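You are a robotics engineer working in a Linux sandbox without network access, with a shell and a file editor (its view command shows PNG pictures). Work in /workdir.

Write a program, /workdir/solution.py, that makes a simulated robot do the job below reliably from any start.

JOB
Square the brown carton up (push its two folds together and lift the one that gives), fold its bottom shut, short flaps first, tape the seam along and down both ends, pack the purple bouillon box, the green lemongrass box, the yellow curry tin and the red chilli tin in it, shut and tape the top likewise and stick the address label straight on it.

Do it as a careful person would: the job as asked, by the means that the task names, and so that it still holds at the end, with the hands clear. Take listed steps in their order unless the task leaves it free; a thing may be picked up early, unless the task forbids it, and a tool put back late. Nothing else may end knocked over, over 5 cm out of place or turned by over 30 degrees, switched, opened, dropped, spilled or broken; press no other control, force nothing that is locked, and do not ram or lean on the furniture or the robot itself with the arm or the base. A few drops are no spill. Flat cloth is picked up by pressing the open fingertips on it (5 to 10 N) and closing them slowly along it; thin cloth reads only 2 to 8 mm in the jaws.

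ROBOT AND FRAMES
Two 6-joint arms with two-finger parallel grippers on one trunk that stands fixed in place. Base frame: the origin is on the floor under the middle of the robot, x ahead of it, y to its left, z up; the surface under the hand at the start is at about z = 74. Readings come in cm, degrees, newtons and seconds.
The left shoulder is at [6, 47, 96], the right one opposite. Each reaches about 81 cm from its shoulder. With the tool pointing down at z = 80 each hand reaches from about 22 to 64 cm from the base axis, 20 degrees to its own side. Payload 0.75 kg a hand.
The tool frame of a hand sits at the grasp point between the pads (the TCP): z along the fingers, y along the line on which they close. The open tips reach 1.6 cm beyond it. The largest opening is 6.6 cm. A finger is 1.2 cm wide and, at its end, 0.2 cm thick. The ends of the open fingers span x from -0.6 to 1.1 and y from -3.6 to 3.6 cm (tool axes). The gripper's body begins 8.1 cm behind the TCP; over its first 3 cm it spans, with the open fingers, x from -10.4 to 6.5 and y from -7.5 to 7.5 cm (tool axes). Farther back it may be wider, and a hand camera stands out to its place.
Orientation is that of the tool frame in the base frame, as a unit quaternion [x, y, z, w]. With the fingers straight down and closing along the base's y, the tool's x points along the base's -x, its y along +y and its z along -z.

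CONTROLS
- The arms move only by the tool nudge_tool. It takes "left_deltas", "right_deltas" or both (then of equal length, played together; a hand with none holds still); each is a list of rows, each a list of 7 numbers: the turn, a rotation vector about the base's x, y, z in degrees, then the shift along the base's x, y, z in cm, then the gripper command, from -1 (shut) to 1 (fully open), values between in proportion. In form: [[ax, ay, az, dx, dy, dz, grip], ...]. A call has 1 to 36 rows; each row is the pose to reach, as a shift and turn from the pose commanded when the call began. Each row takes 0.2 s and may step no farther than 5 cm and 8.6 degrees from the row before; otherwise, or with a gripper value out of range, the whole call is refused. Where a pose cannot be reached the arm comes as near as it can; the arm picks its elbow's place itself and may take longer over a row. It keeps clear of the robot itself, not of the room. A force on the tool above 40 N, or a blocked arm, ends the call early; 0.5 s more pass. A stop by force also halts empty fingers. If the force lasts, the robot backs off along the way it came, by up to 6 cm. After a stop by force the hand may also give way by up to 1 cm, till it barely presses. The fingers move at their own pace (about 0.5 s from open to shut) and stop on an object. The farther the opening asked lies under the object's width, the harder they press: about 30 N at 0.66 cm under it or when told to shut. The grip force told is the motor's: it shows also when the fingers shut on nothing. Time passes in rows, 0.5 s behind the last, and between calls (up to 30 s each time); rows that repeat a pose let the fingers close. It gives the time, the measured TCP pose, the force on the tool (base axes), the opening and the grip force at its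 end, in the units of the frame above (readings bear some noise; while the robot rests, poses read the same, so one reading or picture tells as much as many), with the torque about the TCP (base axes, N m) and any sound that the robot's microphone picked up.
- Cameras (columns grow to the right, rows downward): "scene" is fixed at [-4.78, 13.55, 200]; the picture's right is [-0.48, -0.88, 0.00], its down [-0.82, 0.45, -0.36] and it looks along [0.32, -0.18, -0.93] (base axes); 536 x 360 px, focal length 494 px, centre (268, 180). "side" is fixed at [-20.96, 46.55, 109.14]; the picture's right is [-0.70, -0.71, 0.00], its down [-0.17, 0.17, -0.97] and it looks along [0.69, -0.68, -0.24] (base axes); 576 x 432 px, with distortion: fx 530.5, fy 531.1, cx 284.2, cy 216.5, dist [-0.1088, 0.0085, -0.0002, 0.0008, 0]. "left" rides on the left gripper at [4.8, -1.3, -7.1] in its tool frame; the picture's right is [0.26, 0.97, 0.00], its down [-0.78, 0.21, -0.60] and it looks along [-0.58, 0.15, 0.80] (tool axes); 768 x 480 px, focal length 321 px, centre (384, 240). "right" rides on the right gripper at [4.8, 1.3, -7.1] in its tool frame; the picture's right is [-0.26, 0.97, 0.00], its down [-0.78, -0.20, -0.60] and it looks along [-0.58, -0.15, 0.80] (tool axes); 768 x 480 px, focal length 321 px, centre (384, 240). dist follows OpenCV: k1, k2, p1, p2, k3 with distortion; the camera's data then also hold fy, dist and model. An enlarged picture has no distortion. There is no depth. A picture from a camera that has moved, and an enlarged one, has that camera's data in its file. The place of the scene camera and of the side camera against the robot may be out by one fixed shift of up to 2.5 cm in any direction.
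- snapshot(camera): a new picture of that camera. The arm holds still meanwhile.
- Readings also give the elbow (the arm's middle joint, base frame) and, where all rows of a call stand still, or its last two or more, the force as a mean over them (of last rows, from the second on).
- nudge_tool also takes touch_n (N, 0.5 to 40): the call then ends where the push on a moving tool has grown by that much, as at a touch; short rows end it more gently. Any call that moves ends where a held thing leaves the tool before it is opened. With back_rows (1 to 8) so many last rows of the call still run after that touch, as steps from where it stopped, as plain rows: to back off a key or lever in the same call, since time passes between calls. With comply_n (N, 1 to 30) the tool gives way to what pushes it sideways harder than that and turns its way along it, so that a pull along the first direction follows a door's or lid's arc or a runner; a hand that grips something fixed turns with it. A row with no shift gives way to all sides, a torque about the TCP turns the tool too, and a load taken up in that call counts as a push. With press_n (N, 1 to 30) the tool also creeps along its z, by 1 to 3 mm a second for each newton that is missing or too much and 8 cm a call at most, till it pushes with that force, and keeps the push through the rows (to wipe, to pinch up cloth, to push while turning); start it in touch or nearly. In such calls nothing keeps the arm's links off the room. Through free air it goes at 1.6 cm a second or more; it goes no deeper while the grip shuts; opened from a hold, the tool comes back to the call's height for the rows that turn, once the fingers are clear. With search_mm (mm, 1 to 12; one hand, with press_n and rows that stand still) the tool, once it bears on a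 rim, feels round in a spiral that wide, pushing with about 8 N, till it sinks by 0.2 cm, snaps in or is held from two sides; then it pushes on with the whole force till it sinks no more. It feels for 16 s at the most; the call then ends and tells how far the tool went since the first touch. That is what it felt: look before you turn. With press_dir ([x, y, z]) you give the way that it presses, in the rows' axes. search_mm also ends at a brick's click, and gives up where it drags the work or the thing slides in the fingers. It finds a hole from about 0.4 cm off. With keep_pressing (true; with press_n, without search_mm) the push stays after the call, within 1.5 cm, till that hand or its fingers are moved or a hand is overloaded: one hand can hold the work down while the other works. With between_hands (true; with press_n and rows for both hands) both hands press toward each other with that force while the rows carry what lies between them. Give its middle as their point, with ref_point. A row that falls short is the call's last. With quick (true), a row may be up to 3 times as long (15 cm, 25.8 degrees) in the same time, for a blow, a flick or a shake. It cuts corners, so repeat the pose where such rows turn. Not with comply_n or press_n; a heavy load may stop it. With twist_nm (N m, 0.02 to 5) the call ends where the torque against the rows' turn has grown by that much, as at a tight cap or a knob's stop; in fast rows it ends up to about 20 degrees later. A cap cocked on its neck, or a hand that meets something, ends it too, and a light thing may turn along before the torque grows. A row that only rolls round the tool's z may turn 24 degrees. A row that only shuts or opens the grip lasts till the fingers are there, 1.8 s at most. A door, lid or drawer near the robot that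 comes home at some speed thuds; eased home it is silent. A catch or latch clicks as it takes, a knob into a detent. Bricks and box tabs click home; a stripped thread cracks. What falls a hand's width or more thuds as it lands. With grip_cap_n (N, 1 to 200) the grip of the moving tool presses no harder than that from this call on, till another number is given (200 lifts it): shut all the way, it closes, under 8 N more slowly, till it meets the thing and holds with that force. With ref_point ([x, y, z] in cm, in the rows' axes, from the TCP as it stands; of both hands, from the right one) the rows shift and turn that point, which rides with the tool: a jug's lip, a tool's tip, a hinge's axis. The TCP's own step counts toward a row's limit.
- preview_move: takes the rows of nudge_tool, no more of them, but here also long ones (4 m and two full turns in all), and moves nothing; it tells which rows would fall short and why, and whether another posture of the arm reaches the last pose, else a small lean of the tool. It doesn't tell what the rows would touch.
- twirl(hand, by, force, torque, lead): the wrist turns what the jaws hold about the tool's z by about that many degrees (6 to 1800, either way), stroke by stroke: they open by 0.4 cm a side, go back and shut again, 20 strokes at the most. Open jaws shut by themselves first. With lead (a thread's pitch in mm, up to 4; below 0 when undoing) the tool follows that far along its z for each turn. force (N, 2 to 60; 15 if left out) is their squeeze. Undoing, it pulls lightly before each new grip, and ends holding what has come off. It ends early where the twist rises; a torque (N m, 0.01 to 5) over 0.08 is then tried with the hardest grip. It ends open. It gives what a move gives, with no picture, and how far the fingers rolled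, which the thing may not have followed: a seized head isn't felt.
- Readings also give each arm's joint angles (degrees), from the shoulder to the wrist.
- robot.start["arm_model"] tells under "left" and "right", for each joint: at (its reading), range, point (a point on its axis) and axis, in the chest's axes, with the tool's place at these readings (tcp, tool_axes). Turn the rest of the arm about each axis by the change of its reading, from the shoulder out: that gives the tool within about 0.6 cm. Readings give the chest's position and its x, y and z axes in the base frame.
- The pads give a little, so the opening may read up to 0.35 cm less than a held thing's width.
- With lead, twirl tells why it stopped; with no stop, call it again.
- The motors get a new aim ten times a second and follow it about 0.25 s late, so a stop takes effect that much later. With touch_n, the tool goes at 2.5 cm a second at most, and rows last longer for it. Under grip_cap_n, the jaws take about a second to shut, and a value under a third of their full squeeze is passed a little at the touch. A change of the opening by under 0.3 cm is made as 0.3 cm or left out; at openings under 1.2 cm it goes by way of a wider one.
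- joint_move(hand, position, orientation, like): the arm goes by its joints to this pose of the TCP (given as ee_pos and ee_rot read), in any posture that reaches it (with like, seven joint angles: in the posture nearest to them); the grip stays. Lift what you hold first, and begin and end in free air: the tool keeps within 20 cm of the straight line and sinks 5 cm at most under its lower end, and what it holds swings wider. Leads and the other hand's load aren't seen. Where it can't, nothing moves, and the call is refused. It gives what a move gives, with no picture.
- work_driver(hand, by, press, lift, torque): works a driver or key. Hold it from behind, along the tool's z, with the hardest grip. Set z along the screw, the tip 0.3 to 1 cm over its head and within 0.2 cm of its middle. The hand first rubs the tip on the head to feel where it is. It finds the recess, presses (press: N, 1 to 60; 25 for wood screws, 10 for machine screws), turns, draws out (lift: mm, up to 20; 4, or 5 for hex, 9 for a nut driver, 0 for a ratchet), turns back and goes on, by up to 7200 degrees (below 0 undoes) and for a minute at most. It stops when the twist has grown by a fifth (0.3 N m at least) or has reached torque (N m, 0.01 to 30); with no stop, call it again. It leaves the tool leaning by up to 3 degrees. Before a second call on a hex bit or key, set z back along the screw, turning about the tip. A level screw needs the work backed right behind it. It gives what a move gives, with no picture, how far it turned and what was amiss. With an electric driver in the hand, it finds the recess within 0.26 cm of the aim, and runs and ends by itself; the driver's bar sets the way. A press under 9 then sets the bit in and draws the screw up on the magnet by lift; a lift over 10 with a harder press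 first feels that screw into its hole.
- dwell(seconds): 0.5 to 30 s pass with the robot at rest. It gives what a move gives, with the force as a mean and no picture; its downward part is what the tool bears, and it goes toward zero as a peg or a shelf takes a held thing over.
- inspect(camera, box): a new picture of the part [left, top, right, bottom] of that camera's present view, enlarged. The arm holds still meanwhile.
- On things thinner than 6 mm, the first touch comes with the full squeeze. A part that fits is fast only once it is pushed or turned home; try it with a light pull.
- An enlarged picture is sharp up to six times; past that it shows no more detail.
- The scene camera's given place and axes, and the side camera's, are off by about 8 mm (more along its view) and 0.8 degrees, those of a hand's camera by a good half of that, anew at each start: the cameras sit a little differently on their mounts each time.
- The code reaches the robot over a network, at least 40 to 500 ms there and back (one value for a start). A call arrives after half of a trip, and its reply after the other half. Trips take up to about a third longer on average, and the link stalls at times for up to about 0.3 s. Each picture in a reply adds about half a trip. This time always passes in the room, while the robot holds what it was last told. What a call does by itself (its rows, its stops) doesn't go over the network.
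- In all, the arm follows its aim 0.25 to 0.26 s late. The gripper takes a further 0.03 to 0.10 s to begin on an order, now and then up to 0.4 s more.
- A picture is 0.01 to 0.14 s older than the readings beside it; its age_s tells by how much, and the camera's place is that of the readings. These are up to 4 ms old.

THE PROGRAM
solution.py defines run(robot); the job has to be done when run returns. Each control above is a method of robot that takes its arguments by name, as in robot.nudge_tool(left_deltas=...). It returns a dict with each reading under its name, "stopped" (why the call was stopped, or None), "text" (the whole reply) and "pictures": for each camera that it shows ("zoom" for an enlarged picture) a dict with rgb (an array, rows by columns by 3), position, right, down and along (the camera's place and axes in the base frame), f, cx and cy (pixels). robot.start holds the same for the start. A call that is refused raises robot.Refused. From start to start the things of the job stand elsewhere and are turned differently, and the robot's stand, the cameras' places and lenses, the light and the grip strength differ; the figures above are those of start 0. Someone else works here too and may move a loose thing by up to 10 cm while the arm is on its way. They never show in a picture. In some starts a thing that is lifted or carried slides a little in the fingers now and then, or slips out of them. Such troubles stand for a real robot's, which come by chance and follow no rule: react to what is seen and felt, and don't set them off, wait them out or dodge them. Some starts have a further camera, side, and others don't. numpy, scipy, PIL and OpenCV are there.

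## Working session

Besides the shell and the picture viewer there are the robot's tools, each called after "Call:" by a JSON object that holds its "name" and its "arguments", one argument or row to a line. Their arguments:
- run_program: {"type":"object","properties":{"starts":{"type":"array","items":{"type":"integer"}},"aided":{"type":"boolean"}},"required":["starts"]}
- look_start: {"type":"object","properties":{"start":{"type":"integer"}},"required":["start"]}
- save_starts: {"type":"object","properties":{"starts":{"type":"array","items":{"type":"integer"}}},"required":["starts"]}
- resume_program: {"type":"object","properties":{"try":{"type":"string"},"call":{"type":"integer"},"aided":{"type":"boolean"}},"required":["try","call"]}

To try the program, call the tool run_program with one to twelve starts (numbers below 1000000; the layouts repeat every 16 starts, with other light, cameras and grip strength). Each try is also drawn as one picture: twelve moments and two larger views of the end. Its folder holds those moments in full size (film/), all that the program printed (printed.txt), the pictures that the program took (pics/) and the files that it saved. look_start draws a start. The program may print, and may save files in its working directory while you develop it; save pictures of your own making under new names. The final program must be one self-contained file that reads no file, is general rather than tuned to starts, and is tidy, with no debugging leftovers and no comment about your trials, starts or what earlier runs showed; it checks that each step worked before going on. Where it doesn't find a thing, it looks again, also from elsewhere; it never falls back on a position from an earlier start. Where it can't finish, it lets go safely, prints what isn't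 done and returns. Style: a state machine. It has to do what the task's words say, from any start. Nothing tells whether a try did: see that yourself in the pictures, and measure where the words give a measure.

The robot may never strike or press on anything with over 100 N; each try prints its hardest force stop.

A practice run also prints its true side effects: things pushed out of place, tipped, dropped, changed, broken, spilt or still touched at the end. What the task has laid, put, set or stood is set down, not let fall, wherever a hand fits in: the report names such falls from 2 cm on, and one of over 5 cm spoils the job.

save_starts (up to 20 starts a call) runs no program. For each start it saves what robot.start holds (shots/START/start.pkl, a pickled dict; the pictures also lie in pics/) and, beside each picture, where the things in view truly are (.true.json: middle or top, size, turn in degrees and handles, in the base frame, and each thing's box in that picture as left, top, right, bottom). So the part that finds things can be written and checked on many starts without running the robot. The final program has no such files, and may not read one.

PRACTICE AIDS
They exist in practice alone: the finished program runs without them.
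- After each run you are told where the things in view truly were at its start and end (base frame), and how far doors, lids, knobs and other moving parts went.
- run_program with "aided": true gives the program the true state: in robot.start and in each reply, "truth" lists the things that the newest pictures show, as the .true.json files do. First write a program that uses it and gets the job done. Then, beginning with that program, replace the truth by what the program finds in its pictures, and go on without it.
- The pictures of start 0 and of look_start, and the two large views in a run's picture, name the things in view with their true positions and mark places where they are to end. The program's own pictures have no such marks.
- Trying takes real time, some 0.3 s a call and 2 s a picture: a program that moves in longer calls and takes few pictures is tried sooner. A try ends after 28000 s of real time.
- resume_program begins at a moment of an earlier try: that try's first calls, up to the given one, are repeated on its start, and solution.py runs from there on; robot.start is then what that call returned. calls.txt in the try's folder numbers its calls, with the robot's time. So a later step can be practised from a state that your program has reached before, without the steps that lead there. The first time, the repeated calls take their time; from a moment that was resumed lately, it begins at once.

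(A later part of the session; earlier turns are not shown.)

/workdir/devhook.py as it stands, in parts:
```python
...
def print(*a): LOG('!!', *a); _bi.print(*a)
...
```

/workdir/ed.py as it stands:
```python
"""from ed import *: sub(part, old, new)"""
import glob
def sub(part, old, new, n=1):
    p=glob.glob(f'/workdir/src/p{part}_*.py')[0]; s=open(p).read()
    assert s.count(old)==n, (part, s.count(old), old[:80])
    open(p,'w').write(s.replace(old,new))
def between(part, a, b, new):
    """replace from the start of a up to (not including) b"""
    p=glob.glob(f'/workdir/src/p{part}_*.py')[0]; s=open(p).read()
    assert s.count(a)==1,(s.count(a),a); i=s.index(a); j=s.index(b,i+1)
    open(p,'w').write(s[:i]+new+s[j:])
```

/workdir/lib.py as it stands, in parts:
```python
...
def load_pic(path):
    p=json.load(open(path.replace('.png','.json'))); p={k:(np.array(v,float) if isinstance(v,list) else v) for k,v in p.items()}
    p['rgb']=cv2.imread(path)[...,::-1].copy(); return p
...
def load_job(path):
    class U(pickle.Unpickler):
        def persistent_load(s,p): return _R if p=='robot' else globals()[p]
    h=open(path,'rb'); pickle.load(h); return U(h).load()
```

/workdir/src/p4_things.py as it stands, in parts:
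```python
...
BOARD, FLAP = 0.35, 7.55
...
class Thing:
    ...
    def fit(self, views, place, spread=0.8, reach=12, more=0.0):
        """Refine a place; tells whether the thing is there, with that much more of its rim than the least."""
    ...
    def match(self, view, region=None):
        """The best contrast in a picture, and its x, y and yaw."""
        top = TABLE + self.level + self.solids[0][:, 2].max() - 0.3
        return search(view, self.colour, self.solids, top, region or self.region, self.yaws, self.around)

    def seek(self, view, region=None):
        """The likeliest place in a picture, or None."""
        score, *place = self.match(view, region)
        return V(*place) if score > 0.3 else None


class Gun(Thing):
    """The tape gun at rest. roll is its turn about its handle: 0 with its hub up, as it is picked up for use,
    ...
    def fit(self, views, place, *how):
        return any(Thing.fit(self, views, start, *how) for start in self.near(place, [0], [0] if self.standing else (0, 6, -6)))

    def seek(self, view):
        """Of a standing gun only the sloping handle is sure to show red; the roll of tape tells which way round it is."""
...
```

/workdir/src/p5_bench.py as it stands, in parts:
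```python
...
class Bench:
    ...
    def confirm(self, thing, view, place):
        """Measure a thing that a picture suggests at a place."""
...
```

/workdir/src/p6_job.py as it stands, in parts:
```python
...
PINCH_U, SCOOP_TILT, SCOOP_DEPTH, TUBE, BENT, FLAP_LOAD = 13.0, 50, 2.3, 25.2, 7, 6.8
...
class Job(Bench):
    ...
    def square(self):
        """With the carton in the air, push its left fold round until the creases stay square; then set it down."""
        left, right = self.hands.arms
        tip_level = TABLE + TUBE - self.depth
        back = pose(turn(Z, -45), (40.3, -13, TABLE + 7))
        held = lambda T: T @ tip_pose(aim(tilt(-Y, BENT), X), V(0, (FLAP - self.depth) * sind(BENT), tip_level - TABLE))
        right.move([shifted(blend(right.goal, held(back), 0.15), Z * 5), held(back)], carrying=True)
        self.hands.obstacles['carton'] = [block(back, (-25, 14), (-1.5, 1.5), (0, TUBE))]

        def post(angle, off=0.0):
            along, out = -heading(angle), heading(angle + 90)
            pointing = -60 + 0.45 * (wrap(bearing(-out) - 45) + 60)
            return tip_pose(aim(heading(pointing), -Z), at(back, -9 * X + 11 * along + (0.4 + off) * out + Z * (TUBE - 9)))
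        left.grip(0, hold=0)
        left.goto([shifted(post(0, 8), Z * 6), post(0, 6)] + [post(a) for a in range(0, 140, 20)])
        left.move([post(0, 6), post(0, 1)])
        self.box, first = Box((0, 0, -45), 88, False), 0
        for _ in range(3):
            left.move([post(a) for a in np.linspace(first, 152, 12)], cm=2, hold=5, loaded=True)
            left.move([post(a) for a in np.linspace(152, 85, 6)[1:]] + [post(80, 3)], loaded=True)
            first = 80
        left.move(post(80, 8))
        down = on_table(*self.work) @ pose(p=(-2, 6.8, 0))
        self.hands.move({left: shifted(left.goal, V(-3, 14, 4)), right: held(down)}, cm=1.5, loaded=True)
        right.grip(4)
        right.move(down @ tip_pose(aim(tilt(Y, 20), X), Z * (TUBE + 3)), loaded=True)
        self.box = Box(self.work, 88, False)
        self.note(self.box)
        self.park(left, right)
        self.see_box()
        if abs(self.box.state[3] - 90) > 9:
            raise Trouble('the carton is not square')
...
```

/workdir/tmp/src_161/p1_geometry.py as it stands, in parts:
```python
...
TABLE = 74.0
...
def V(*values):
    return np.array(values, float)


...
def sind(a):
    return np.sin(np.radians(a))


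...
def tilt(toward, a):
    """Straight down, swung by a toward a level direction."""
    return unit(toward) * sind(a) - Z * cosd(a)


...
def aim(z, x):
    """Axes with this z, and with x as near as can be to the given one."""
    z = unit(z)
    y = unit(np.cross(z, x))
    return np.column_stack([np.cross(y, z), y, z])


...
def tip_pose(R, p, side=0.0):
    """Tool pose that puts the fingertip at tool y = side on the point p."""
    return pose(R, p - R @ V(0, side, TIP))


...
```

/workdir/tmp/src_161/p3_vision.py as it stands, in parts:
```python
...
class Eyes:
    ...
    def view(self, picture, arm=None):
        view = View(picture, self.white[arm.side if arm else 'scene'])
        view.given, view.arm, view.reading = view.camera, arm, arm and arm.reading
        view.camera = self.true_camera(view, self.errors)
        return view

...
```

```bash
cd /workdir && grep -n "def find_gun" -A48 src/p6_job.py; grep -n "def return_gun" -B32 -A14 src/p6_job.py; ./tl.sh 165_start176 808 824 220
```

```text
670:    def find_gun(self):
671-        """Check that the gun is back in its place; if it has fallen, see where and how it lies, and rescue it."""
672-        self.park(self.left, self.right)
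673-        sought = (20, 78, -68, -2), range(-180, 180, 4)
674-        guns, leaning = [Gun(roll, *sought) for roll in (0, 180, -90)], LeaningGun(*sought)
675-        for view in self.views(guns[0].region, [self.right]) if self.gun_home is not None else ():
676-            lying = max(guns[:2], key=lambda gun: gun.match(view))
677-            found = [gun for gun in (lying, guns[2]) if self.confirm(gun, view, gun.seek(view))]
678-            if not (found or self.confirm(leaning, view, leaning.seek(view))):
679-                continue
680-            gun = max(found, key=lambda gun: gun.share - gun.least, default=leaning)
681-            self.note(gun)
682-            if gun.roll == 0 and (gap(gun.pose, self.gun_bed) < (3.5, 15)).all():
683-                self.gun.place, self.gun_home, self.rescues = gun.place, None, 0
684-            elif self.rescues < RESCUES:
685-                self.rescues += 1
686-                self.rescue_gun(gun)
687-                return 'find_gun'
688-            break
689-        return 'check_tape' if self.taped else 'hold_shut'
690-
691-    def rescue_gun(self, gun):
692-        """Lift the gun by the end of its handle, so that it hangs, and lay it in its place: with its hub up if the arm can turn it so,
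693-        else the other way up for a second go. If it stood on its edge, tip it over there."""
694-        arm, bed = self.right, self.gun_bed
695-        high = arm.shoulder + unit((bed[:3, 3] - arm.shoulder) * (1, 1, 0)) * 38 + Z * 21
696-
697-        def approach(roll, x, twist, lean, camera):
698-            p = at(gun.rest, V(x, HANDLE[1], 0))
699-            grip = gun.pose @ pose(turn(X, roll) @ aim(tilt(X, lean), camera * heading(twist)), V(*p[:2], max(p[2], 2.5)))
700-            return [grip @ pose(p=-7 * Z), grip]
701-
702-        def path(flip, hold, short, skew, round_about):
703-            (over, grip), x, camera = approach(*hold), hold[1], hold[-1]
704-            nose = lambda a, z: V(15.4 - short * a / 72, HANDLE[1], z)
705-            lay = [bed @ pose(turn(Z, skew)) @ pose(aim(tilt(X, b), camera * flip * X), nose(a, z) + turn(Y, a) @ V(x - 15.4, 0, GUN_LEVEL))
706-                   for a, z, b in ((72, 5, 35), (72, 0, 35), (55, 0, 25), (38, 0, 10), (20, 0, 0), (0, 0.2, -10))]
707-            if gun.standing:
708-                lay[-1] = pose(turn(bed[:3, 0], 45 * flip) @ lay[-1][:3, :3], lay[-1][:3, 3] + Z * 1.5)
709-            R, p, yaw = grip[:3, :3], grip[:3, 3], wrap(bearing(lay[0][:3, 1]) - bearing(grip[:3, 1]))
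710-            yaw -= 360 * np.sign(yaw) * round_about
711-            lift = [pose(R, p + (high - p) * (1 - cosd(a), 1 - cosd(a), sind(a))) for a in (20, 40, 60)]
712-            swing = [pose(turn(Z, yaw * t) @ aim(-Z, R[:, 0]), high) for t in np.linspace(0, 1, 7)]
713-            return [over, grip] + lift + swing + lay
714-
715-        def free(way, *parts):
716-            """The hand may go farther to the side of the table than elsewhere, as far as the gun's own place was free."""
717-            blocks, hand = self.hands.blocks([gun.name]) + list(parts), np.vstack([at(T, arm.shapes[5]) for T in way])
718-            return (distance(blocks + FURNITURE[:2] + arm.base, hand).min() > 0.35
632-        self.hear('snap', 'the blade did not cut the tape')
633-        self.roll((-14.5, -4.5, 35), (-15, 2.5, 42), cm=1.5, deg=6)
634-        self.taped = stuck
635-        left.move(way(camera)[2::-1], loaded=True)
636-        if not stuck:
637-            raise Trouble('the tape does not stick to the left wall')
638-        return 'return_gun'
639-
640-    @property
641-    def gun_bed(self):
642-        """The pose in which the gun lay when it was taken."""
643-        return on_table(*place_of(self.gun_home @ pose(np.diag([1, -1, -1]), HANDLE * (-1, 1, 0))))
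644-
645-    def lay_gun(self):
646-        """Set the gun's nose on the table where it lay, and lower the handle until the table takes it."""
647-        arm, home = self.right, self.gun_home
648-        if arm.width < 1.4:
649-            raise Trouble('the gun has slipped from the hand')
650-        x = at(inv(self.box.pose), at(arm.pose @ inv(self.gun_grip), ROLLER))[0]
651-        out = min(4, 46 - norm((home[:3, 3] - arm.shoulder)[:2]))
652-        lay = [shifted(home, home[:3, 0] * s + Z * (z - 3)) for s, z in
653-               ((out, 26), (out, 19.5), (out - 3.4, 16.3), (out - 6.5, 12), ((out - 6.5) / 2, 7.3), (0, 5))]
654-        over = [(-15, 2.5, 42)] * int(x < -12) + [(max(x, -11), 4, 25 * (x < 0)), (max(x, 0), 4, 0), (14, 4, 0)]
655-        arm.move([self.with_gun(*w) for w in over] + self.gun_lift(home)[-2:2:-1] + lay[:1], deg=8, loaded=True, carrying=True)
656-        arm.move(lay[1:], cm=1.5, loaded=True, carrying=True)
657-        arm.feel(-Z, 3.2)
658-        arm.held, arm.goal = np.zeros((0, 3)), arm.pose
659-        arm.grip(OPEN)
660-        arm.shift(Z * 11, loaded=True)
661-        self.gun.place = place_of(self.gun_bed)
662-        self.note(self.gun)
663-
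664:    def return_gun(self):
665-        self.park(self.left)
666-        self.put_back = None
667-        self.lay_gun()
668-        return 'find_gun'
669-
670-    def find_gun(self):
671-        """Check that the gun is back in its place; if it has fallen, see where and how it lies, and rescue it."""
672-        self.park(self.left, self.right)
673-        sought = (20, 78, -68, -2), range(-180, 180, 4)
674-        guns, leaning = [Gun(roll, *sought) for roll in (0, 180, -90)], LeaningGun(*sought)
675-        for view in self.views(guns[0].region, [self.right]) if self.gun_home is not None else ():
676-            lying = max(guns[:2], key=lambda gun: gun.match(view))
677-            found = [gun for gun in (lying, guns[2]) if self.confirm(gun, view, gun.seek(view))]
678-            if not (found or self.confirm(leaning, view, leaning.seek(view))):

165_start176
808 1209s tape:1986 R8 tip[26.1 4.8 103.5] lag[0.3 0.1 1 ] a2 F[0 -10 -6] w2.24 M[4 48 13]
809 1210s tape:1988 L6 tip[48.2 -1.8 89.2] lag[-0.2 0.1 0.1] a0 F[2 -1 -5] w6.61
== return_gun at call 809 t 1210 cpu 50
812 1222s lay_gun:2008<return_gun:2020 R36 tip[43.8 -50.9 115 ] lag[-0.1 -0.1 0.4] a1 F[5 -1 1] w2.18
813 1225s lay_gun:2008<return_gun:2020 R12 tip[48.7 -55.7 98 ] lag[0.1 -0.2 0.4] a1 F[0 0 -1] w2.18
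814 1230s lay_gun:2009<return_gun:2020 R20 tip[45 -54.5 77.2] lag[0.1 -0 0.2] a0 F[-6 1 1] w2.18
815 1231s lay_gun:2010<return_gun:2020 R2 tip[45.1 -54.6 76.9] lag[-0 0.1 0.1] a0 F[-4 1 0] w2.16
816 1232s lay_gun:2010<return_gun:2020 R2 tip[45.1 -54.6 76.7] lag[0 0.1 0 ] a0 F[0 0 3] w2.16
817 1233s lay_gun:2010<return_gun:2020 R2 tip[45 -54.6 76.2] lag[0.2 0.1 0.2] a0 F[-0 0 2] w2.16
818 1234s lay_gun:2010<return_gun:2020 R2 tip[44.9 -54.6 75.9] lag[0.2 0.1 0.1] a0 F[1 0 3] w2.16
819 1235s lay_gun:2010<return_gun:2020 R2 tip[44.9 -54.5 75.5] lag[0.2 0 0.1] a0 F[1 -0 2] w2.16
820 1236s lay_gun:2010<return_gun:2020 R2 tip[44.9 -54.6 75.4] lag[0.2 0.1 -0.1] a0 F[-5 1 12] w2.16
821 1238s lay_gun:2012<return_gun:2020 R2 tip[44.8 -54.6 75.1] lag[0.1 -0 0.3] a0 F[-1 0 1] w6.58
822 1239s lay_gun:2013<return_gun:2020 R5 tip[45.1 -54.7 86.5] lag[-0.2 0.1 -0.1] a1 F[1 -0 -5] w6.58
== find_gun at call 822 t 1239 cpu 50
```

```bash
cd /workdir && grep -n "== find_gun" -A14 runs/165_start176/log.txt | cut -c1-220; grep -n "== fetch_gun" -A22 runs/165_start176/log.txt | grep -i "gun\b" | cut -c1-200; sed -n '/def fetch_gun/,/def hang_gun/p' src/p6_job.py
```

```text
461:== find_gun at call 341 t 498 cpu 19
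462-342 501s park:1115<find_gun:2025 joint R0 tip[33 -69.5 104.9] q[-40 -24 120 -1 50 -2]
463-343 501s views:1139<find_gun:2028 snaps scene
464-344 501s confirm:1150<find_gun:2030 inspe scene
465-    fit 344_078 red share 0.56 n 67 x[32.1 -48.3 160.6] sd 0.15 | tin [36.4, 4.7, 75.8] -131.0 t0
466-345 501s confirm:1150<find_gun:2030 inspe scene
467-    fit 345_079 red share 0.51 n 42 x[50.1 -54.6 -10.7] sd 0.12 | tin [36.4, 4.7, 75.8] -131.0 t0
468-346 501s see_box:1185<find_gun:2039 inspe scene
469-    fit 346_080 card share 0.89 n 212 x[41.6 -13.5 -40.9 87.2 90. 90. 90. 90. 0.5 1.4 0.6 -4. ] sd 0.04
470-      truth front[35.8 -19. 86.6] yaw -40.0 tilt 90 
471-347 504s rescue_gun:2083<find_gun:2039 nudge R1 tip[32.9 -69.5 105 ] lag[0 -0 -0] a0 F[2 -1 -1] w5.01
472-348 506s rescue_gun:2084<find_gun:2039 joint R0 tip[43.4 -54.4 81.9] q[-11 19 111 0 51 8]
473-349 506s sight:1177<find_gun:2039 snaps right
474-    fit 349_081 red share 0.91 n 52 x[32.1 -48.2 160.1] sd 0.61 | tin [36.4, 4.7, 75.8] -131.0 t0 | gun [49.9, -54.6, 76.9] -19.0 t0
475-    fit 349_082 red share 0.91 n 53 x[32.3 -48.3 160.4] sd 0.61 | tin [36.4, 4.7, 75.8] -131.0 t0 | gun [49.9, -54.6, 76.9] -19.0 t0
--
486:== find_gun at call 357 t 530 cpu 21
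487-358 531s park:1115<find_gun:2025 joint R0 tip[32.9 -69.5 104.9] q[-40 -24 120 -0 50 -2]
488-359 531s views:1139<find_gun:2028 snaps scene
489-360 531s confirm:1150<find_gun:2030 inspe scene
490-    fit 360_085 red share 0.89 n 127 x[43. -52.3 -18. ] sd 0.04 | tin [36.4, 4.7, 75.8] -131.0 t0
491-361 531s confirm:1150<find_gun:2030 inspe scene
492-    fit 361_086 red share 0.45 n 37 x[43.8 -52.4 -9. ] sd 0.13 | tin [36.4, 4.7, 75.8] -131.0 t0
493-362 531s see_box:1185<find_gun:2039 inspe scene
494-    fit 362_087 card share 0.91 n 212 x[41.6 -13.5 -40.8 87.2 90. 90. 90. 90. 0.5 1.3 0.6 -4. ] sd 0.04
495-      truth front[35.8 -19. 86.6] yaw -40.0 tilt 90 
496-363 535s rescue_gun:2083<find_gun:2039 nudge R1 tip[32.8 -69.5 104.9] lag[0.1 0 -0 ] a0 F[2 -2 -1] w4.98
497-364 538s rescue_gun:2084<find_gun:2039 joint R0 tip[29.8 -50 82.3] q[-7 -3 142 -0 42 -169]
498-365 538s sight:1177<find_gun:2039 snaps right
499-    fit 365_088 red share 1.00 n 50 x[43.3 -52.6 -18.4] sd 0.21 | tin [36.4, 4.7, 75.8] -131.0 t0 | gun [42.9, -52.3, 76.9] -18.0 t0
500-366 540s rescue_gun:2088<find_gun:2039 nudge R7 tip[30.3 -50.3 75.5] lag[-0.1 0.2 -0.2] a0 F[1 -0 3] w4.98
--
507:== find_gun at call 372 t 561 cpu 23
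508-373 564s park:1115<find_gun:2025 joint R0 tip[32.9 -69.5 104.9] q[-40 -24 120 -0 50 -2]
509-374 564s views:1139<find_gun:2028 snaps scene
510-375 564s confirm:1150<find_gun:2030 inspe scene
511-    fit 375_089 red share 0.48 n 56 x[33.2 -48.2 160.7] sd 0.13 | tin [36.4, 4.7, 75.8] -131.0 t0
512-376 564s confirm:1150<find_gun:2030 inspe scene
513-    fit 376_090 red share 0.49 n 40 x[50. -54. -10.5] sd 0.12 | tin [36.4, 4.7, 75.8] -131.0 t0
514-377 564s see_box:1185<find_gun:2039 inspe scene
515-    fit 377_091 card share 0.92 n 218 x[41.6 -13.5 -40.8 87.2 90. 90. 90. 90. 0.5 1.3 0.6 -4. ] sd 0.04
516-      truth front[35.8 -19. 86.6] yaw -40.0 tilt 90 
517-378 568s rescue_gun:2083<find_gun:2039 nudge R1 tip[33 -69.3 104.8] lag[-0 -0.2 0.1] a0 F[4 -4 2] w4.98
518-379 570s rescue_gun:2084<find_gun:2039 joint R0 tip[44.6 -54.3 81.9] q[-11 20 108 -0 53 9]
519-380 570s sight:1177<find_gun:2039 snaps right
520-    fit 380_092 red share 1.00 n 57 x[33.4 -48.2 160.1] sd 0.18 | tin [36.4, 4.7, 75.8] -131.0 t0 | gun [49.7, -54.1, 76.9] -19.0 t0
521-381 572s rescue_gun:2088<find_gun:2039 nudge R7 tip[45.1 -54.4 75.2] lag[0.2 -0.1 0.1] a1 F[0 0 3] w4.98
--
528:== find_gun at call 387 t 592 cpu 25
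529-388 594s park:1115<find_gun:2025 joint R0 tip[33 -69.4 104.9] q[-39 -24 120 -1 50 -2]
530-389 594s views:1139<find_gun:2028 snaps scene
531-390 594s confirm:1150<find_gun:2030 inspe scene
532-    fit 390_093 red share 0.89 n 127 x[41.4 -51.2 -18.8] sd 0.04 | tin [36.4, 4.7, 75.8] -131.0 t0 | gun [41.3, -51.2, 76.9] -19.0 t0
533-391 594s confirm:1150<find_gun:2030 inspe scene
534-    fit 391_094 red share 0.44 n 35 x[42. -51.3 -10.1] sd 0.15 | tin [36.4, 4.7, 75.8] -131.0 t0 | gun [41.3, -51.2, 76.9] -19.0 t0
535-392 594s see_box:1185<find_gun:2039 inspe scene
536-    fit 392_095 card share 0.89 n 202 x[41.6 -13.5 -40.8 87.1 90. 90. 90. 90. 0.5 1.4 0.1 -4. ] sd 0.04
537-      truth front[35.8 -19. 86.6] yaw -40.0 tilt 90 
538-393 597s rescue_gun:2083<find_gun:2039 nudge R1 tip[33 -69.3 104.8] lag[-0 -0.2 0.1] a0 F[2 -2 0] w4.98
539-394 599s rescue_gun:2084<find_gun:2039 joint R0 tip[37.8 -58.6 102.8] q[-23 -27 126 7 46 21]
540-395 600s rescue_gun:2084<find_gun:2039 joint R0 tip[28.2 -48.6 82.4] q[-4 -6 145 0 41 15]
541-396 600s sight:1177<find_gun:2039 snaps right
542-    fit 396_096 red share 0.92 n 122 x[41.6 -51.5 -19.4] sd 0.07 | tin [36.4, 4.7, 75.8] -131.0 t0 | gun [41.3, -51.2, 76.9] -19.0 t0
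--
550:== find_gun at call 403 t 623 cpu 27
551-404 624s park:1115<find_gun:2025 joint R0 tip[33 -69.4 104.9] q[-40 -24 120 -0 50 -2]
552-405 624s views:1139<find_gun:2028 snaps scene
553-406 624s confirm:1150<find_gun:2030 inspe scene
554-    fit 406_097 red share 0.53 n 62 x[33.6 -48.5 161. ] sd 0.13 | tin [36.4, 4.7, 75.8] -131.0 t0
555-407 624s confirm:1150<find_gun:2030 inspe scene
556-    fit 407_098 red share 0.51 n 43 x[50.4 -54.2 -10.4] sd 0.12 | tin [36.4, 4.7, 75.8] -131.0 t0
557-408 624s see_box:1185<find_gun:2039 inspe scene
558-    fit 408_099 card share 0.90 n 211 x[41.6 -13.5 -40.8 87.2 90. 90. 90. 90. 0.5 1.3 0.1 -4. ] sd 0.04
559-      truth front[35.8 -19. 86.6] yaw -40.0 tilt 90 
560-409 628s rescue_gun:2083<find_gun:2039 nudge R1 tip[33 -69.2 104.8] lag[-0 -0.2 0.1] a0 F[4 -3 2] w4.98
561-410 630s rescue_gun:2084<find_gun:2039 joint R0 tip[45 -54.5 81.9] q[-11 21 107 0 53 8]
562-411 630s sight:1177<find_gun:2039 snaps right
563-    fit 411_100 red share 1.00 n 57 x[33.8 -48.4 160.4] sd 0.18 | tin [36.4, 4.7, 75.8] -131.0 t0 | gun [50.1, -54.3, 76.9] -19.0 t0
564-412 633s rescue_gun:2088<find_gun:2039 nudge R7 tip[45.6 -54.2 75 ] lag[0.1 -0.3 0.3] a1 F[1 -0 2] w4.98
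--
571:== find_gun at call 418 t 654 cpu 29
572-419 655s park:1115<find_gun:2025 joint R0 tip[33 -69.4 104.9] q[-39 -24 120 -0 50 -2]
573-420 655s views:1139<find_gun:2028 snaps scene
574-421 655s confirm:1150<find_gun:2030 inspe scene
575-    fit 421_101 red share 0.88 n 125 x[41.5 -51.2 -18.9] sd 0.04 | tin [36.4, 4.7, 75.8] -131.0 t0 | gun [41.4, -51.3, 76.9] -19.0 t0
576-422 655s confirm:1150<find_gun:2030 inspe scene
577-    fit 422_102 red share 0.49 n 39 x[41.8 -51.3 -10.1] sd 0.14 | tin [36.4, 4.7, 75.8] -131.0 t0 | gun [41.4, -51.3, 76.9] -19.0 t0
578-423 655s see_box:1185<find_gun:2039 inspe scene
579-    fit 423_103 card share 0.88 n 208 x[41.6 -13.5 -40.9 87.2 90. 90. 90. 90. 0.5 1.3 0. -4. ] sd 0.04
580-      truth front[35.8 -19. 86.6] yaw -40.0 tilt 90 
581-424 659s rescue_gun:2083<find_gun:2039 nudge R1 tip[33 -69.3 104.9] lag[-0 -0.2 0 ] a0 F[3 -2 -1] w4.98
582-425 660s rescue_gun:2084<find_gun:2039 joint R0 tip[37.5 -49.5 98.2] q[-12 -28 137 18 39 12]
583-426 662s rescue_gun:2084<find_gun:2039 joint R0 tip[28.5 -48.7 82.3] q[-5 -6 145 1 41 14]
584-427 662s sight:1177<find_gun:2039 snaps right
585-    fit 427_104 red share 0.93 n 125 x[41.7 -51.5 -19.5] sd 0.07 | tin [36.4, 4.7, 75.8] -131.0 t0 | gun [41.4, -51.3, 76.9] -19.0 t0
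--
593:== find_gun at call 434 t 685 cpu 31
594-435 687s park:1115<find_gun:2025 joint R0 tip[33 -69.4 104.9] q[-39 -24 120 -1 50 -2]
595-436 687s views:1139<find_gun:2028 snaps scene
596-437 687s confirm:1150<find_gun:2030 inspe scene
597-    fit 437_105 red share 0.54 n 64 x[33.7 -48.5 161.1] sd 0.13 | tin [36.4, 4.7, 75.8] -131.0 t0
598-438 687s confirm:1150<find_gun:2030 inspe scene
599-    fit 438_106 red share 0.51 n 42 x[50.5 -54.2 -10.6] sd 0.12 | tin [36.4, 4.7, 75.8] -131.0 t0
600-== check_tape at call 435 t 687 cpu 32
601-439 687s see_box:1185<check_tape:2131 inspe scene
602-    fit 439_107 card share 0.92 n 216 x[41.6 -13.5 -40.8 87.2 90. 90. 90. 90. 0.5 1.4 0. -4. ] sd 0.04
603-      truth front[35.8 -19. 86.6] yaw -40.0 tilt 90 
604-440 687s check_tape:2135 inspe scene
605-441 691s check_tape:2136 nudge L1 tip[33.2 69.9 105.1] lag[0.2 0.1 -0.2] a0 F[1 0 -1] w6.58 R1 tip[33 -69.3 104.9] lag[-0 -0.2 -0 ] a0 F[-3 0 -1] w6.58 M[7 -15 1]
606-442 693s peek:1123<check_tape:2140 joint L0 tip[27.1 2.2 96.6] q[48 14 101 55 54 -3]
607-443 693s peek:1124<check_tape:2140 snaps left
--
1102:== find_gun at call 822 t 1239 cpu 50
1103-823 1242s park:1115<find_gun:2025 joint R0 tip[32.9 -69.5 104.9] q[-40 -24 120 -0 50 -2]
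1104-824 1242s views:1139<find_gun:2028 snaps scene
1105-825 1242s confirm:1150<find_gun:2030 inspe scene
1106-    fit 825_173 red share 0.54 n 64 x[33.6 -48.7 160.6] sd 0.13 | tin [40.5, -17.1, 79.9] -177.0 t0
1107-826 1242s confirm:1150<find_gun:2030 inspe scene
1108-    fit 826_174 red share 0.49 n 41 x[50.3 -54.6 -11. ] sd 0.12 | tin [40.5, -17.1, 79.9] -177.0 t0
1109-== check_tape at call 823 t 1242 cpu 51
1110-827 1242s see_box:1185<check_tape:2131 inspe scene
1111-    fit 827_175 card share 0.89 n 199 x[43.1 -14.7 -44.6 92.4 90. 90. 90. 90. 90. 90. 90. 90. ] sd 0.04
1112-      truth front[47.8 -8.8 79.2] yaw -44.0 tilt 90 
1113-828 1242s check_tape:2135 inspe scene
1114-829 1246s check_tape:2136 nudge L1 tip[33.3 70 105.1] lag[0.2 -0 -0.1] a0 F[0 0 -3] w6.61 R1 tip[32.9 -69.5 104.9] lag[0 -0 0] a0 F[4 -4 0] w6.58 M[-1 -4 4]
1115-830 1247s peek:1123<check_tape:2140 joint L0 tip[43.2 57.1 90.4] q[-15 2 117 -0 46 -1]
1116-831 1249s peek:1123<check_tape:2140 joint L0 tip[27.7 -0.5 88.7] q[57 22 96 31 41 12]
375:== fetch_gun at call 268 t 378 cpu 17
376-271 378s views:1139<fetch_gun:1843 snaps scene
377-272 378s confirm:1150<fetch_gun:1843 inspe scene
379-273 381s fetch_gun:1851 nudge R1 tip[32.9 -69.5 105 ] lag[0 -0 0] a0 F[1 1 -4] w6.61
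380-274 384s fetch_gun:1852 joint R0 tip[44.5 -54.5 83.9] q[-11 18 107 -0 56 -172]
381-275 384s sight:1177<fetch_gun:1853 snaps right
382-    fit 275_070 red share 0.88 n 98 x[50.2 -53.5 -9.7] sd 0.07 | tin [36.4, 4.7, 75.8] -131.0 t0 | gun [50.0, -53.5, 76.9] -9.0 t0
383-276 386s fetch_gun:1854 nudge R7 tip[45.4 -54.6 75.5] lag[-0.3 0.1 -0.1] a0 F[1 -0 3] w6.61
384-277 388s fetch_gun:1855 nudge R2 tip[45.3 -54.3 75.4] lag[-0.2 -0.2 0 ] a1 F[1 -0 4] w2.18
385-278 396s fetch_gun:1861 nudge R36 tip[51.7 -32.8 112.8] lag[0 0.2 0.8] a2 F[10 2 -1] w2.16
386-279 397s fetch_gun:1861 nudge R3 tip[54.7 -28.2 112.2] lag[0.1 -0 0.9] a2 F[-1 -1 -1] w2.16
387-== hang_gun at call 279 t 397 cpu 18
388-280 399s hang_gun:1870 nudge R7 tip[57.1 -26 111.5] lag[0 -0 0.9] a1 F[-10 -3 -8] w2.16
389-281 399s see_gun:1898<hang_gun:1871 snaps left
390-282 399s see_gun:1898<hang_gun:1871 inspe scene
391-    fit 282_071 tape share 0.38 n 71 x[0.4 -0.2 0.3 0.9 8.9 -0.6] sd 0.23 roll [57.6 -30.5 104.1] roller [52.4 -28.3 93.5] | gun [56.9, -29.1, 107.5] -119.0 t80
392-283 401s hang_gun:1876 nudge R2 tip[57.1 -26 111.5] lag[-0 -0.1 0.9] a1 F[-5 -2 -6] w2.21
393-284 403s hang_gun:1877 nudge R8 tip[54.5 -29 108.9] lag[0 -0.1 0.7] a1 F[-4 -2 -6] w2.21
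394-285 404s hang_gun:1878 nudge R2 tip[54.5 -29.1 108.9] lag[0 -0.1 0.7] a1 F[-7 -1 -6] w2.18
395-286 407s hang_gun:1870 nudge R7 tip[57.2 -26.2 111.5] lag[-0.1 0.1 0.9] a2 F[-2 -0 -2] w2.18
396-287 407s see_gun:1898<hang_gun:1871 snaps left
397-288 407s see_gun:1898<hang_gun:1871 inspe scene
1030:== fetch_gun at call 761 t 1132 cpu 47
1031-764 1132s views:1139<fetch_gun:1843 snaps scene
1032-765 1132s confirm:1150<fetch_gun:1843 inspe scene
1034-766 1135s fetch_gun:1851 nudge R1 tip[32.7 -69.4 104.7] lag[0 0 -0.1] a0 F[3 -4 1] w6.58
1035-767 1138s fetch_gun:1852 joint R0 tip[44.8 -54.3 83.9] q[-11 18 106 0 56 -171]
1036-768 1138s sight:1177<fetch_gun:1853 snaps right
1037-    fit 768_167 red share 0.93 n 96 x[50.4 -54.3 -19.5] sd 0.07 | tin [40.4, -17.1, 79.9] -177.0 t0 | gun [50.2, -54.2, 76.9] -19.0 t0
1038-769 1140s fetch_gun:1854 nudge R7 tip[45.1 -54.4 75.3] lag[0.1 0 0.1] a0 F[0 0 3] w6.58
1039-770 1142s fetch_gun:1855 nudge R2 tip[45.1 -54.4 75.3] lag[0.1 -0 0.1] a0 F[4 -2 4] w2.16
1040-771 1150s fetch_gun:1861 nudge R36 tip[51.7 -33.7 107.6] lag[0.3 0.1 0.8] a2 F[11 2 -2] w2.16
1041-772 1151s fetch_gun:1861 nudge R3 tip[54.9 -29.5 104.8] lag[0.3 0.1 0.9] a2 F[-1 -1 -1] w2.16
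1042-== hang_gun at call 772 t 1151 cpu 49
1043-773 1153s hang_gun:1870 nudge R7 tip[57.4 -27.5 104.3] lag[0.2 0.1 0.8] a1 F[-9 -2 -6] w2.16
1044-774 1153s see_gun:1898<hang_gun:1871 snaps left
1045-775 1153s see_gun:1898<hang_gun:1871 inspe scene
1046-    fit 775_168 tape share 0.52 n 101 x[1.1 -0.2 0.5 1.9 -0.4 0.6] sd 0.23 roll [58.3 -31.4 96.1] roller [54.7 -27.6 85.4] | gun [57.5, -30.2, 99.5] -40.0 t90
1047-776 1155s roll:1911<hang_gun:1881 nudge R2 tip[57.6 -27 105.2] lag[0.1 0.1 0.9] a1 F[-9 -1 -7] w2.16
1048-777 1155s see_gun:1898<hang_gun:1882 snaps left
1049-778 1155s see_gun:1898<hang_gun:1882 inspe scene
1050-    fit 778_169 tape share 0.52 n 104 x[0.2 -0.6 0.1 -1.6 -0.3 0.5] sd 0.20 roll [58.7 -31. 96.8] roller [54.6 -27. 86.2] | gun [57.7, -29.6, 100.5] -56.0 t90
    def fetch_gun(self):
        """Lift the gun by its handle, so that it hangs nose down. Next to the carton the hand leans away from it."""
        arm, gun, self.taped = self.right, self.gun, False
        self.locate([gun], [arm])
        grip = lambda twist, roll: gun.pose @ pose(turn(X, roll) @ aim(-Z, heading(twist)), HANDLE + Z * (GUN_LEVEL + 0.1))
        path = lambda how: [shifted(grip(*how), Z * 9), grip(*how)] + self.gun_lift(grip(*how))

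        def worth(how):
            room = distance(self.box.blocks(), np.vstack([at(T, arm.shapes[-1]) for T in path(how)[:2]])).min()
            return min(arm.plan(path(how))[0], 4) + 6 * min(room, 1.3) - norm(how) / 10
        how = max(product(range(-18, 17, 2), range(0, 19, 6)), key=worth)
        arm.grip(OPEN, hold=0)
        arm.goto(path(how))
        self.sight(gun, arm)
        arm.move(grip(*how), cm=1.5)
        arm.grip(0, grip_cap_n=200)
        if not 1.4 < arm.width < 3:
            raise Trouble('missed the gun\'s handle')
        if self.gun_home is None:
            self.gun_home = grip(*how)
        self.gun_grip, self.put_back = pose(aim(V(cosd(GUN_ANGLE), 0, -sind(GUN_ANGLE)), X), HANDLE - Z * 0.4), self.lay_gun
        arm.move(path(how)[2:], deg=8, loaded=True, carrying=True)
        del self.hands.obstacles[gun.name]
        return 'hang_gun'

    def hang_gun(self):
```

```bash
cd /workdir && sed -n 1,175p src/p4_things.py; ls runs/165_start176/pics | sed -n 1,400p | grep -n "34[345]" ; ls runs/165_start176/ | grep "f34[45]\|f349"
```

```text
# -------------------------------------------------------------------- things

BOARD, FLAP = 0.35, 7.55
FRONT, RIGHT, BACK, LEFT = range(4)
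HALVES = 11, 7.5, 11, 7.5
CUBE = grid((0, 1), (0, 1), (0, 1))
ROLLER, HANDLE = V(14.15, -5.05, 0), V(-4.8, -1.8, 0)
GUN_LEVEL = 2.9


def carton_solids(square, upper, lower):
    """Walls and flaps in the front wall's frame: x along it, y from the upper flaps to the lower ones, z inward.
    square is the angle between the walls; a flap's angle is 0 when open and 90 when shut."""
    across, corner, out = V(cosd(square), 0, sind(square)), V(-11, 0, BOARD / 2), []
    for k, (d, length) in enumerate(((X, 22), (across, 15), (-X, 22), (-across, 15))):
        outward, half = V(d[2], 0, -d[0]), (5.1, 4.72)[k % 2]
        out.append(corner - Y * half + CUBE @ np.array([d * length, Y * 2 * half, outward * BOARD]))
        for end, a in ((-Y, upper[k]), (Y, lower[k])):
            along, face = end * cosd(a) - outward * sind(a), outward * cosd(a) + end * sind(a)
            hinge = corner + end * half + (outward - face) * BOARD / 2 + d * BOARD
            out.append(hinge + CUBE @ np.array([d * (length - 2 * BOARD), along * FLAP, face * BOARD]))
        corner = corner + d * length
    return np.array(out)


def alike(*solids):
    """The solids with equally many corners."""
    return np.array([np.resize(S, (max(map(len, solids)), 3)) for S in solids])


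FLAT_CARTON = carton_solids(2, [0] * 4, [0] * 4) + Z * BOARD / 2
GUN_RED = alike(drum(3.7, 0.9, 3.7, (2.4, 2.6)), grid((-15.3, -2.4), (-2.85, -0.75), (-1.5, 1.5)))
RED_BESIDE_PLATE = GUN_RED.clip([[(-99, 2.2, -9)], [(-99, -9, -9)]], [[(99, 9, 9)], [(-3.8, 9, 9)]]) * (1, 1, -1)
GUN_TAPE = alike(drum(3.7, 0.9, 5.42, (-2.4, 2.4)), drum(*ROLLER[:2], 1.25, (-2.4, 2.4)))


class Thing:
    """Something rigid that lies on the table. place is its x, y and yaw, once it has been seen.
    extents are the blocks that it takes up; region and yaws tell where it is sought; least is the share of its rim that must show."""

    POINTS_ON_LAST = 0

    def __init__(self, name, colour, solids, extents, region, yaws, around=None, least=0.55):
        self.name, self.colour, self.solids, self.extents, self.least = name, colour, solids, extents, least
        self.region, self.yaws, self.around = region, yaws, around
        self.place, self.level, self.share = None, 0.0, 0.0

    def posed(self, place):
        return shifted(on_table(*place), Z * self.level)

    @property
    def pose(self):
        return self.posed(self.place)

    @property
    def points(self):
        return at(self.pose, self.solids).reshape(-1, 3)

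    def blocks(self, place=None):
        return [block(self.posed(self.place if place is None else place), *extent) for extent in self.extents]

    def fit(self, views, place, spread=0.8, reach=12, more=0.0):
        """Refine a place; tells whether the thing is there, with that much more of its rim than the least."""
        spread = spread, spread, 5 * spread if len(self.yaws) > 1 else 1e-3
        fit = Fit(views, self.colour, lambda x: at(self.posed(x), self.solids), place, spread, reach)
        found = fit.share > self.least + more and fit.count > 14 and fit.last >= self.POINTS_ON_LAST and np.trace(fit.cov[:2, :2]) < 0.06
        if found:
            self.place, self.share = fit.x, fit.share
        return found

    def match(self, view, region=None):
        """The best contrast in a picture, and its x, y and yaw."""
        top = TABLE + self.level + self.solids[0][:, 2].max() - 0.3
        return search(view, self.colour, self.solids, top, region or self.region, self.yaws, self.around)

    def seek(self, view, region=None):
        """The likeliest place in a picture, or None."""
        score, *place = self.match(view, region)
        return V(*place) if score > 0.3 else None


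class Gun(Thing):
    """The tape gun at rest. roll is its turn about its handle: 0 with its hub up, as it is picked up for use,
    180 with its plate up, and -90 when it stands on the tape and the end of the handle."""

    # The round hub matches at any yaw, so much of the handle must be seen.
    POINTS_ON_LAST = 30

    def __init__(self, roll, region, yaws):
        red, least, rise, level = {0: (GUN_RED, 0.55, 0, GUN_LEVEL), 180: (RED_BESIDE_PLATE, 0.4, 0, GUN_LEVEL),
                                   -90: (GUN_RED[1:], 0.57, 21.5, 4.9)}[roll]
        self.roll, self.standing, self.rest = roll, rise > 0, pose(turn(Y, -rise) @ turn(X, roll), Z * level)
        extents = ((-15.4, -2), (-3, -0.6), (-1.7, 1.7)), ((-1.8, 9.2), (-4.6, 6.4), (-3, 3.1), 5.5), ((-3, 15.4), (-6.3, -1), (-3, 2.6))
        super().__init__('tape gun', 'red', at(self.rest, red), extents, region, yaws, least=least)

    def blocks(self):
        return [block(self.pose @ self.rest, *extent) for extent in self.extents]

    def near(self, place, shifts, yaws):
        """Places round one, turned about the middle of the first solid."""
        middle = pose(p=self.solids[0].mean(0) * (1, 1, 0))
        return [place_of(on_table(*place) @ middle @ pose(turn(Z, yaw), (x, y, 0)) @ inv(middle)) for x, y, yaw in product(shifts, shifts, yaws)]

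    def fit(self, views, place, *how):
        return any(Thing.fit(self, views, start, *how) for start in self.near(place, [0], [0] if self.standing else (0, 6, -6)))

    def seek(self, view):
        """Of a standing gun only the sloping handle is sure to show red; the roll of tape tells which way round it is."""
        place = super().seek(view)
        if place is None or not self.standing:
            return place
        near = lambda yaw: self.near(place, range(-3, 4), range(yaw - 40, yaw + 41, 5))
        ways = [likeliest([view], 'red', lambda x: at(self.posed(x), self.solids), near(yaw)) for yaw in (0, 180)]
        return likeliest([view], 'tape', lambda x: at(self.posed(x) @ self.rest, GUN_TAPE), ways)


class LeaningGun(Gun):
    """A fallen gun that shows its hub, but leans on something; slant holds its pitch and roll."""

    def __init__(self, region, yaws):
        super().__init__(0, region, yaws)
        self.roll, self.slant, self.hull = None, (0, 0), at(self.rest, np.vstack([GUN_RED[1], *GUN_TAPE]))

    def posed(self, place):
        x, y, yaw, pitch, roll = np.r_[place, self.slant][:5]
        T = pose(turn(Y, pitch) @ turn(X, roll))
        return on_table(x, y, yaw) @ shifted(T, Z * (self.hull[:, 2].min() - at(T, self.hull)[:, 2].min()))

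    def fit(self, views, place, *how):
        if self.place is not None:
            return super().fit(views, place, *how)
        model = lambda x: at(self.posed(x), self.solids)
        seen, fits = model(place).mean((0, 1)), []
        ray = seen - views[0].camera[:3, 3]
        for yaw, *slant in product((-12, 0, 12), (-35, -18, 0, 15), range(-75, 76, 25)):
            start = np.r_[place + Z * yaw, slant]
            miss = seen - model(start).mean((0, 1))
            start[:2] += (miss - ray * miss[2] / ray[2])[:2]
            fits.append(Fit(views, self.colour, model, start, (1, 1, 6, 8, 10), 12))
        best = max(fits, key=lambda fit: fit.share * fit.count)
        if best.share > 0.72 and min(best.last, best.count - best.last) >= self.POINTS_ON_LAST:
            self.place, self.slant = best.x[:3], best.x[3:]
        return self.place is not None


class Good(Thing):
    """One of the things to pack; row is its side of the carton."""

    def __init__(self, name, colour, size, row):
        length, self.width, self.height = size
        self.row, self.round, r = row, length == self.width, self.width / 2
        extent = (-length / 2, length / 2), (-r, r), (0, self.height)
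        if self.round:
            solids = alike(drum(0, 0, r - 0.3, (self.height - 0.05, self.height)), drum(0, 0, r - 0.12, (0, self.height - 0.9)))
            self.hull = drum(0, 0, r, extent[2])
        else:
            solids, self.hull = alike(grid(*extent)), grid(*extent, 4)
        super().__init__(name, colour, solids, [extent + (r * self.round,)], (18, 68, -34, 36), [0] if self.round else range(0, 180, 6))

    def grasp(self, side, lean, off=0.0, roll=0.0):
        """Tool pose in the thing's frame; the hand leans toward the given side, where its camera is, and rolls across it."""
        return pose(turn(Z, side)) @ tip_pose(turn(X, roll) @ aim(tilt(-X, lean), X), V(off, roll / 70, self.height - 2.5 + abs(roll) / 25))

    def sides(self, step):
        return range(0, 360, step if self.round else 180)


def new_things():
    """The goods in the order of packing, the flat carton, the tape gun and the label on its feeder."""
    goods = [Good('purple bouillon box', 'purple', (9.8, 5.0, 3.2), 1), Good('green lemongrass box', 'green', (11.0, 4.4, 3.4), -1),
             Good('yellow curry tin', 'yellow', (5.2, 5.2, 3.8), 1), Good('red chilli tin', 'red', (4.6, 4.6, 3.6), -1)]
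    flat = Thing('carton', 'card', FLAT_CARTON, [((-11.4, 26.4), (-12.7, 12.7), (0, 1.4))], (22, 62, -36, 10), range(-150, -28, 4))
    gun = Gun(0, (26, 72, -68, -20), range(-80, 81, 4))
213:343_left.json
214:343_left.png
215:344_left.json
216:344_left.png
217:345_zoom.json
218:345_zoom.png
f344_078_0.jpg
f345_079_0.jpg
f349_081_0.jpg
f349_082_0.jpg
f349_083_0.jpg
```

```bash
cd /workdir && ls runs/165_start176/pics | grep scene | grep png | tr '\n' ' '; sed -n 340,346p runs/165_start176/calls.txt; cat tmp/g162.py; sed -n '/^def search/,/^def /p' src/p3_vision.py
```

```text
000_scene.png 005_scene.png 079_scene.png 081_scene.png 087_scene.png 089_scene.png 123_scene.png 151_scene.png 167_scene.png 169_scene.png 229_scene.png 231_scene.png 236_scene.png 245_scene.png 306_scene.png 382_scene.png 399_scene.png 415_scene.png 430_scene.png 446_scene.png 461_scene.png 477_scene.png 543_scene.png 567_scene.png 602_scene.png 622_scene.png 658_scene.png 684_scene.png 718_scene.png 810_scene.png 871_scene.png 886_scene.png 340 495.9 s nudge_tool
341 497.6 s nudge_tool
342 500.7 s joint_move
343 500.8 s snapshot
344 501.5 s inspect
345 502.3 s inspect
346 502.6 s inspect
from lib import *
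job=load_job('runs/162_start1133/job_1264.0_find_gun.pkl')
for a,b in ((865,866),(881,882),(897,898)):
    v=job.eyes.view(load_pic(f'runs/162_start1133/pics/{a}_scene.png')); z=job.eyes.view(load_pic(f'runs/162_start1133/pics/{b}_zoom.png'))
    for roll in (0,180,-90):
        g=Gun(roll,(20,78,-68,-2),range(-180,180,4)); p=g.seek(v)
        print(roll,g.match(v)[0],p, p is not None and g.fit([z],p,1.0), g.place, g.share)
def search(view, colour, solids, level, region, yaws, around=None):
    """Slide the solids' footprint over a level; gives its best contrast, x, y and yaw in the region (x0, x1, y0, y1)."""
    k = 3.0
    r = int(k * (max(np.linalg.norm(S[:, :2], axis=1).max() for S in list(solids) + (around or [])) + 2))
    xs, ys = (np.arange(lo * k - r, hi * k + r) / k for lo, hi in (region[:2], region[2:]))
    image = sample(view.tint(colour), view.pixel(np.stack(np.meshgrid(xs, ys, [level]), -1)[:, :, 0]))

    def footprint(shapes, yaw):
        mask = np.zeros((2 * r + 1, 2 * r + 1), np.uint8)
        for S in shapes:
            cv2.fillConvexPoly(mask, cv2.convexHull(np.round((S @ turn(Z, yaw).T)[:, :2] * k + r).astype(np.int32)), 1)
        return mask

    best = []
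    for yaw in yaws:
        inside = footprint(solids, yaw)
        ring = (footprint(around, yaw) if around else cv2.dilate(inside, cv2.getStructuringElement(cv2.MORPH_ELLIPSE, (11, 11)))) & (1 - inside)
        score = cv2.matchTemplate(image, (inside / inside.sum() - ring / ring.sum()).astype(np.float32), cv2.TM_CCORR)
        row, column = np.unravel_index(score.argmax(), score.shape)
        best.append((float(score.max()), xs[column + r], ys[row + r], yaw))
    return max(best)


def likeliest(views, colour, model, options):
```

View /workdir/runs/165_start176/f344_078_0.jpg

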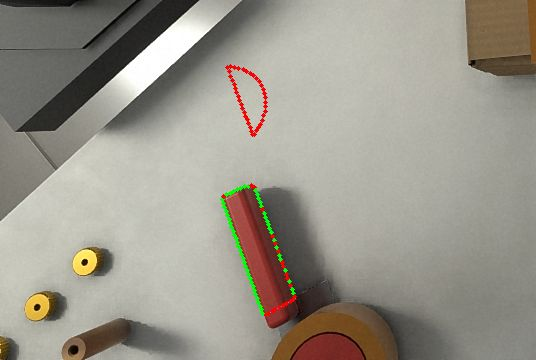

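```bash
cd /workdir && cp -r src tmp/src_165 && python3 - <<'EOF'
from ed import *
sub(6,"""            lying = max(guns[:2], key=lambda gun: gun.match(view))
            found = [gun for gun in (lying, guns[2]) if self.confirm(gun, view, gun.seek(view))]
""","""            likely = [gun for gun in guns if gun.roll != 180 or gun.match(view) > guns[0].match(view)]
            found = [gun for gun in likely if self.confirm(gun, view, gun.seek(view))]
""")
sub(6,"""        held = lambda T: T @ tip_pose(aim(tilt(-Y, BENT), X), V(0, (FLAP - self.depth) * sind(BENT), tip_level - TABLE))
""","""        held = lambda T, lean=BENT: T @ tip_pose(aim(tilt(-Y, lean), X), V(0, (FLAP - self.depth) * sind(lean), tip_level - TABLE))
""")
sub(6,"right: held(down)}","right: held(down, BENT / 2)}")
EOF
cat > tmp/g176.py <<'EOF'
from lib import *
job=load_job(sorted(glob.glob('runs/165_start176/job_*_find_gun.pkl'))[0])
for a in (382,399,415,477,886):
    v=job.eyes.view(load_pic(f'runs/165_start176/pics/{a}_scene.png'))
    for b in (a+1,a+2):
      z=job.eyes.view(load_pic(f'runs/165_start176/pics/{b}_zoom.png'))
      for roll in (0,180,-90):
        g=Gun(roll,(20,78,-68,-2),range(-180,180,4)); p=g.seek(v)
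        print(a,b,roll,round(g.match(v)[0],2),p, p is not None and g.fit([z],p,1.0), g.place, round(g.share,2))
EOF
PYTHONPATH=.:$PYTHONPATH python3 tmp/g176.py
```

```text
382 383 0 0.41 [ 50.33 -54.   -20.  ] True [ 50.03 -54.54 -18.97] 0.84
382 383 180 0.5 [ 33.   -47.67 160.  ] True [ 32.07 -48.29 160.57] 0.56
382 383 -90 0.69 [ 50.24 -54.87 -11.  ] False None 0.0
382 384 0 0.41 [ 50.33 -54.   -20.  ] True [ 50.01 -54.57 -19.08] 0.85
382 384 180 0.5 [ 33.   -47.67 160.  ] True [ 33.45 -48.72 160.4 ] 0.59
382 384 -90 0.69 [ 50.24 -54.87 -11.  ] False None 0.0
399 400 0 0.75 [ 43. -52. -24.] True [ 43.02 -52.29 -17.99] 0.89
399 400 180 0.46 [ 26.67 -45.67 160.  ] True [ 26.3  -46.87 162.23] 0.56
399 400 -90 0.65 [ 43.54 -52.03  -6.  ] False None 0.0
399 401 0 0.75 [ 43. -52. -24.] True [ 43.04 -52.28 -17.9 ] 0.89
399 401 180 0.46 [ 26.67 -45.67 160.  ] True [ 26.27 -46.86 162.19] 0.74
399 401 -90 0.65 [ 43.54 -52.03  -6.  ] False None 0.0
415 416 0 0.45 [ 49.67 -54.   -24.  ] True [ 49.79 -54.03 -19.28] 0.84
415 416 180 0.5 [ 33.33 -47.33 160.  ] True [ 33.22 -48.23 160.72] 0.48
415 416 -90 0.7 [ 50.2  -53.69  -6.  ] False None 0.0
415 417 0 0.45 [ 49.67 -54.   -24.  ] True [ 49.77 -54.03 -19.18] 0.79
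415 417 180 0.5 [ 33.33 -47.33 160.  ] True [ 33.22 -48.27 160.92] 0.64
415 417 -90 0.7 [ 50.2  -53.69  -6.  ] False None 0.0
477 478 0 0.41 [ 50.67 -53.67 -20.  ] True [ 50.39 -54.16 -18.74] 0.84
477 478 180 0.5 [ 33.67 -47.33 160.  ] True [ 33.71 -48.46 161.11] 0.54
477 478 -90 0.7 [ 50.57 -54.54 -11.  ] False None 0.0
477 479 0 0.41 [ 50.67 -53.67 -20.  ] True [ 50.32 -54.17 -19.06] 0.87
477 479 180 0.5 [ 33.67 -47.33 160.  ] True [ 33.77 -48.35 160.48] 0.56
477 479 -90 0.7 [ 50.57 -54.54 -11.  ] False None 0.0
886 887 0 0.4 [ 50.33 -54.   -20.  ] False None 0.0
886 887 180 0.5 [ 33.33 -47.67 160.  ] False None 0.0
886 887 -90 0.69 [ 49.61 -54.59 -11.  ] False None 0.0Traceback (most recent call last):
  File "/workdir/tmp/g176.py", line 6, in <module>
    z=job.eyes.view(load_pic(f'runs/165_start176/pics/{b}_zoom.png'))
                    ~~~~~~~~^^^^^^^^^^^^^^^^^^^^^^^^^^^^^^^^^^^^^^^^
  File "/workdir/lib.py", line 6, in load_pic
    p=json.load(open(path.replace('.png','.json'))); p={k:(np.array(v,float) if isinstance(v,list) else v) for k,v in p.items()}
                ~~~~^^^^^^^^^^^^^^^^^^^^^^^^^^^^^^
FileNotFoundError: [Errno 2] No such file or directory: 'runs/165_start176/pics/888_zoom.json'
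```

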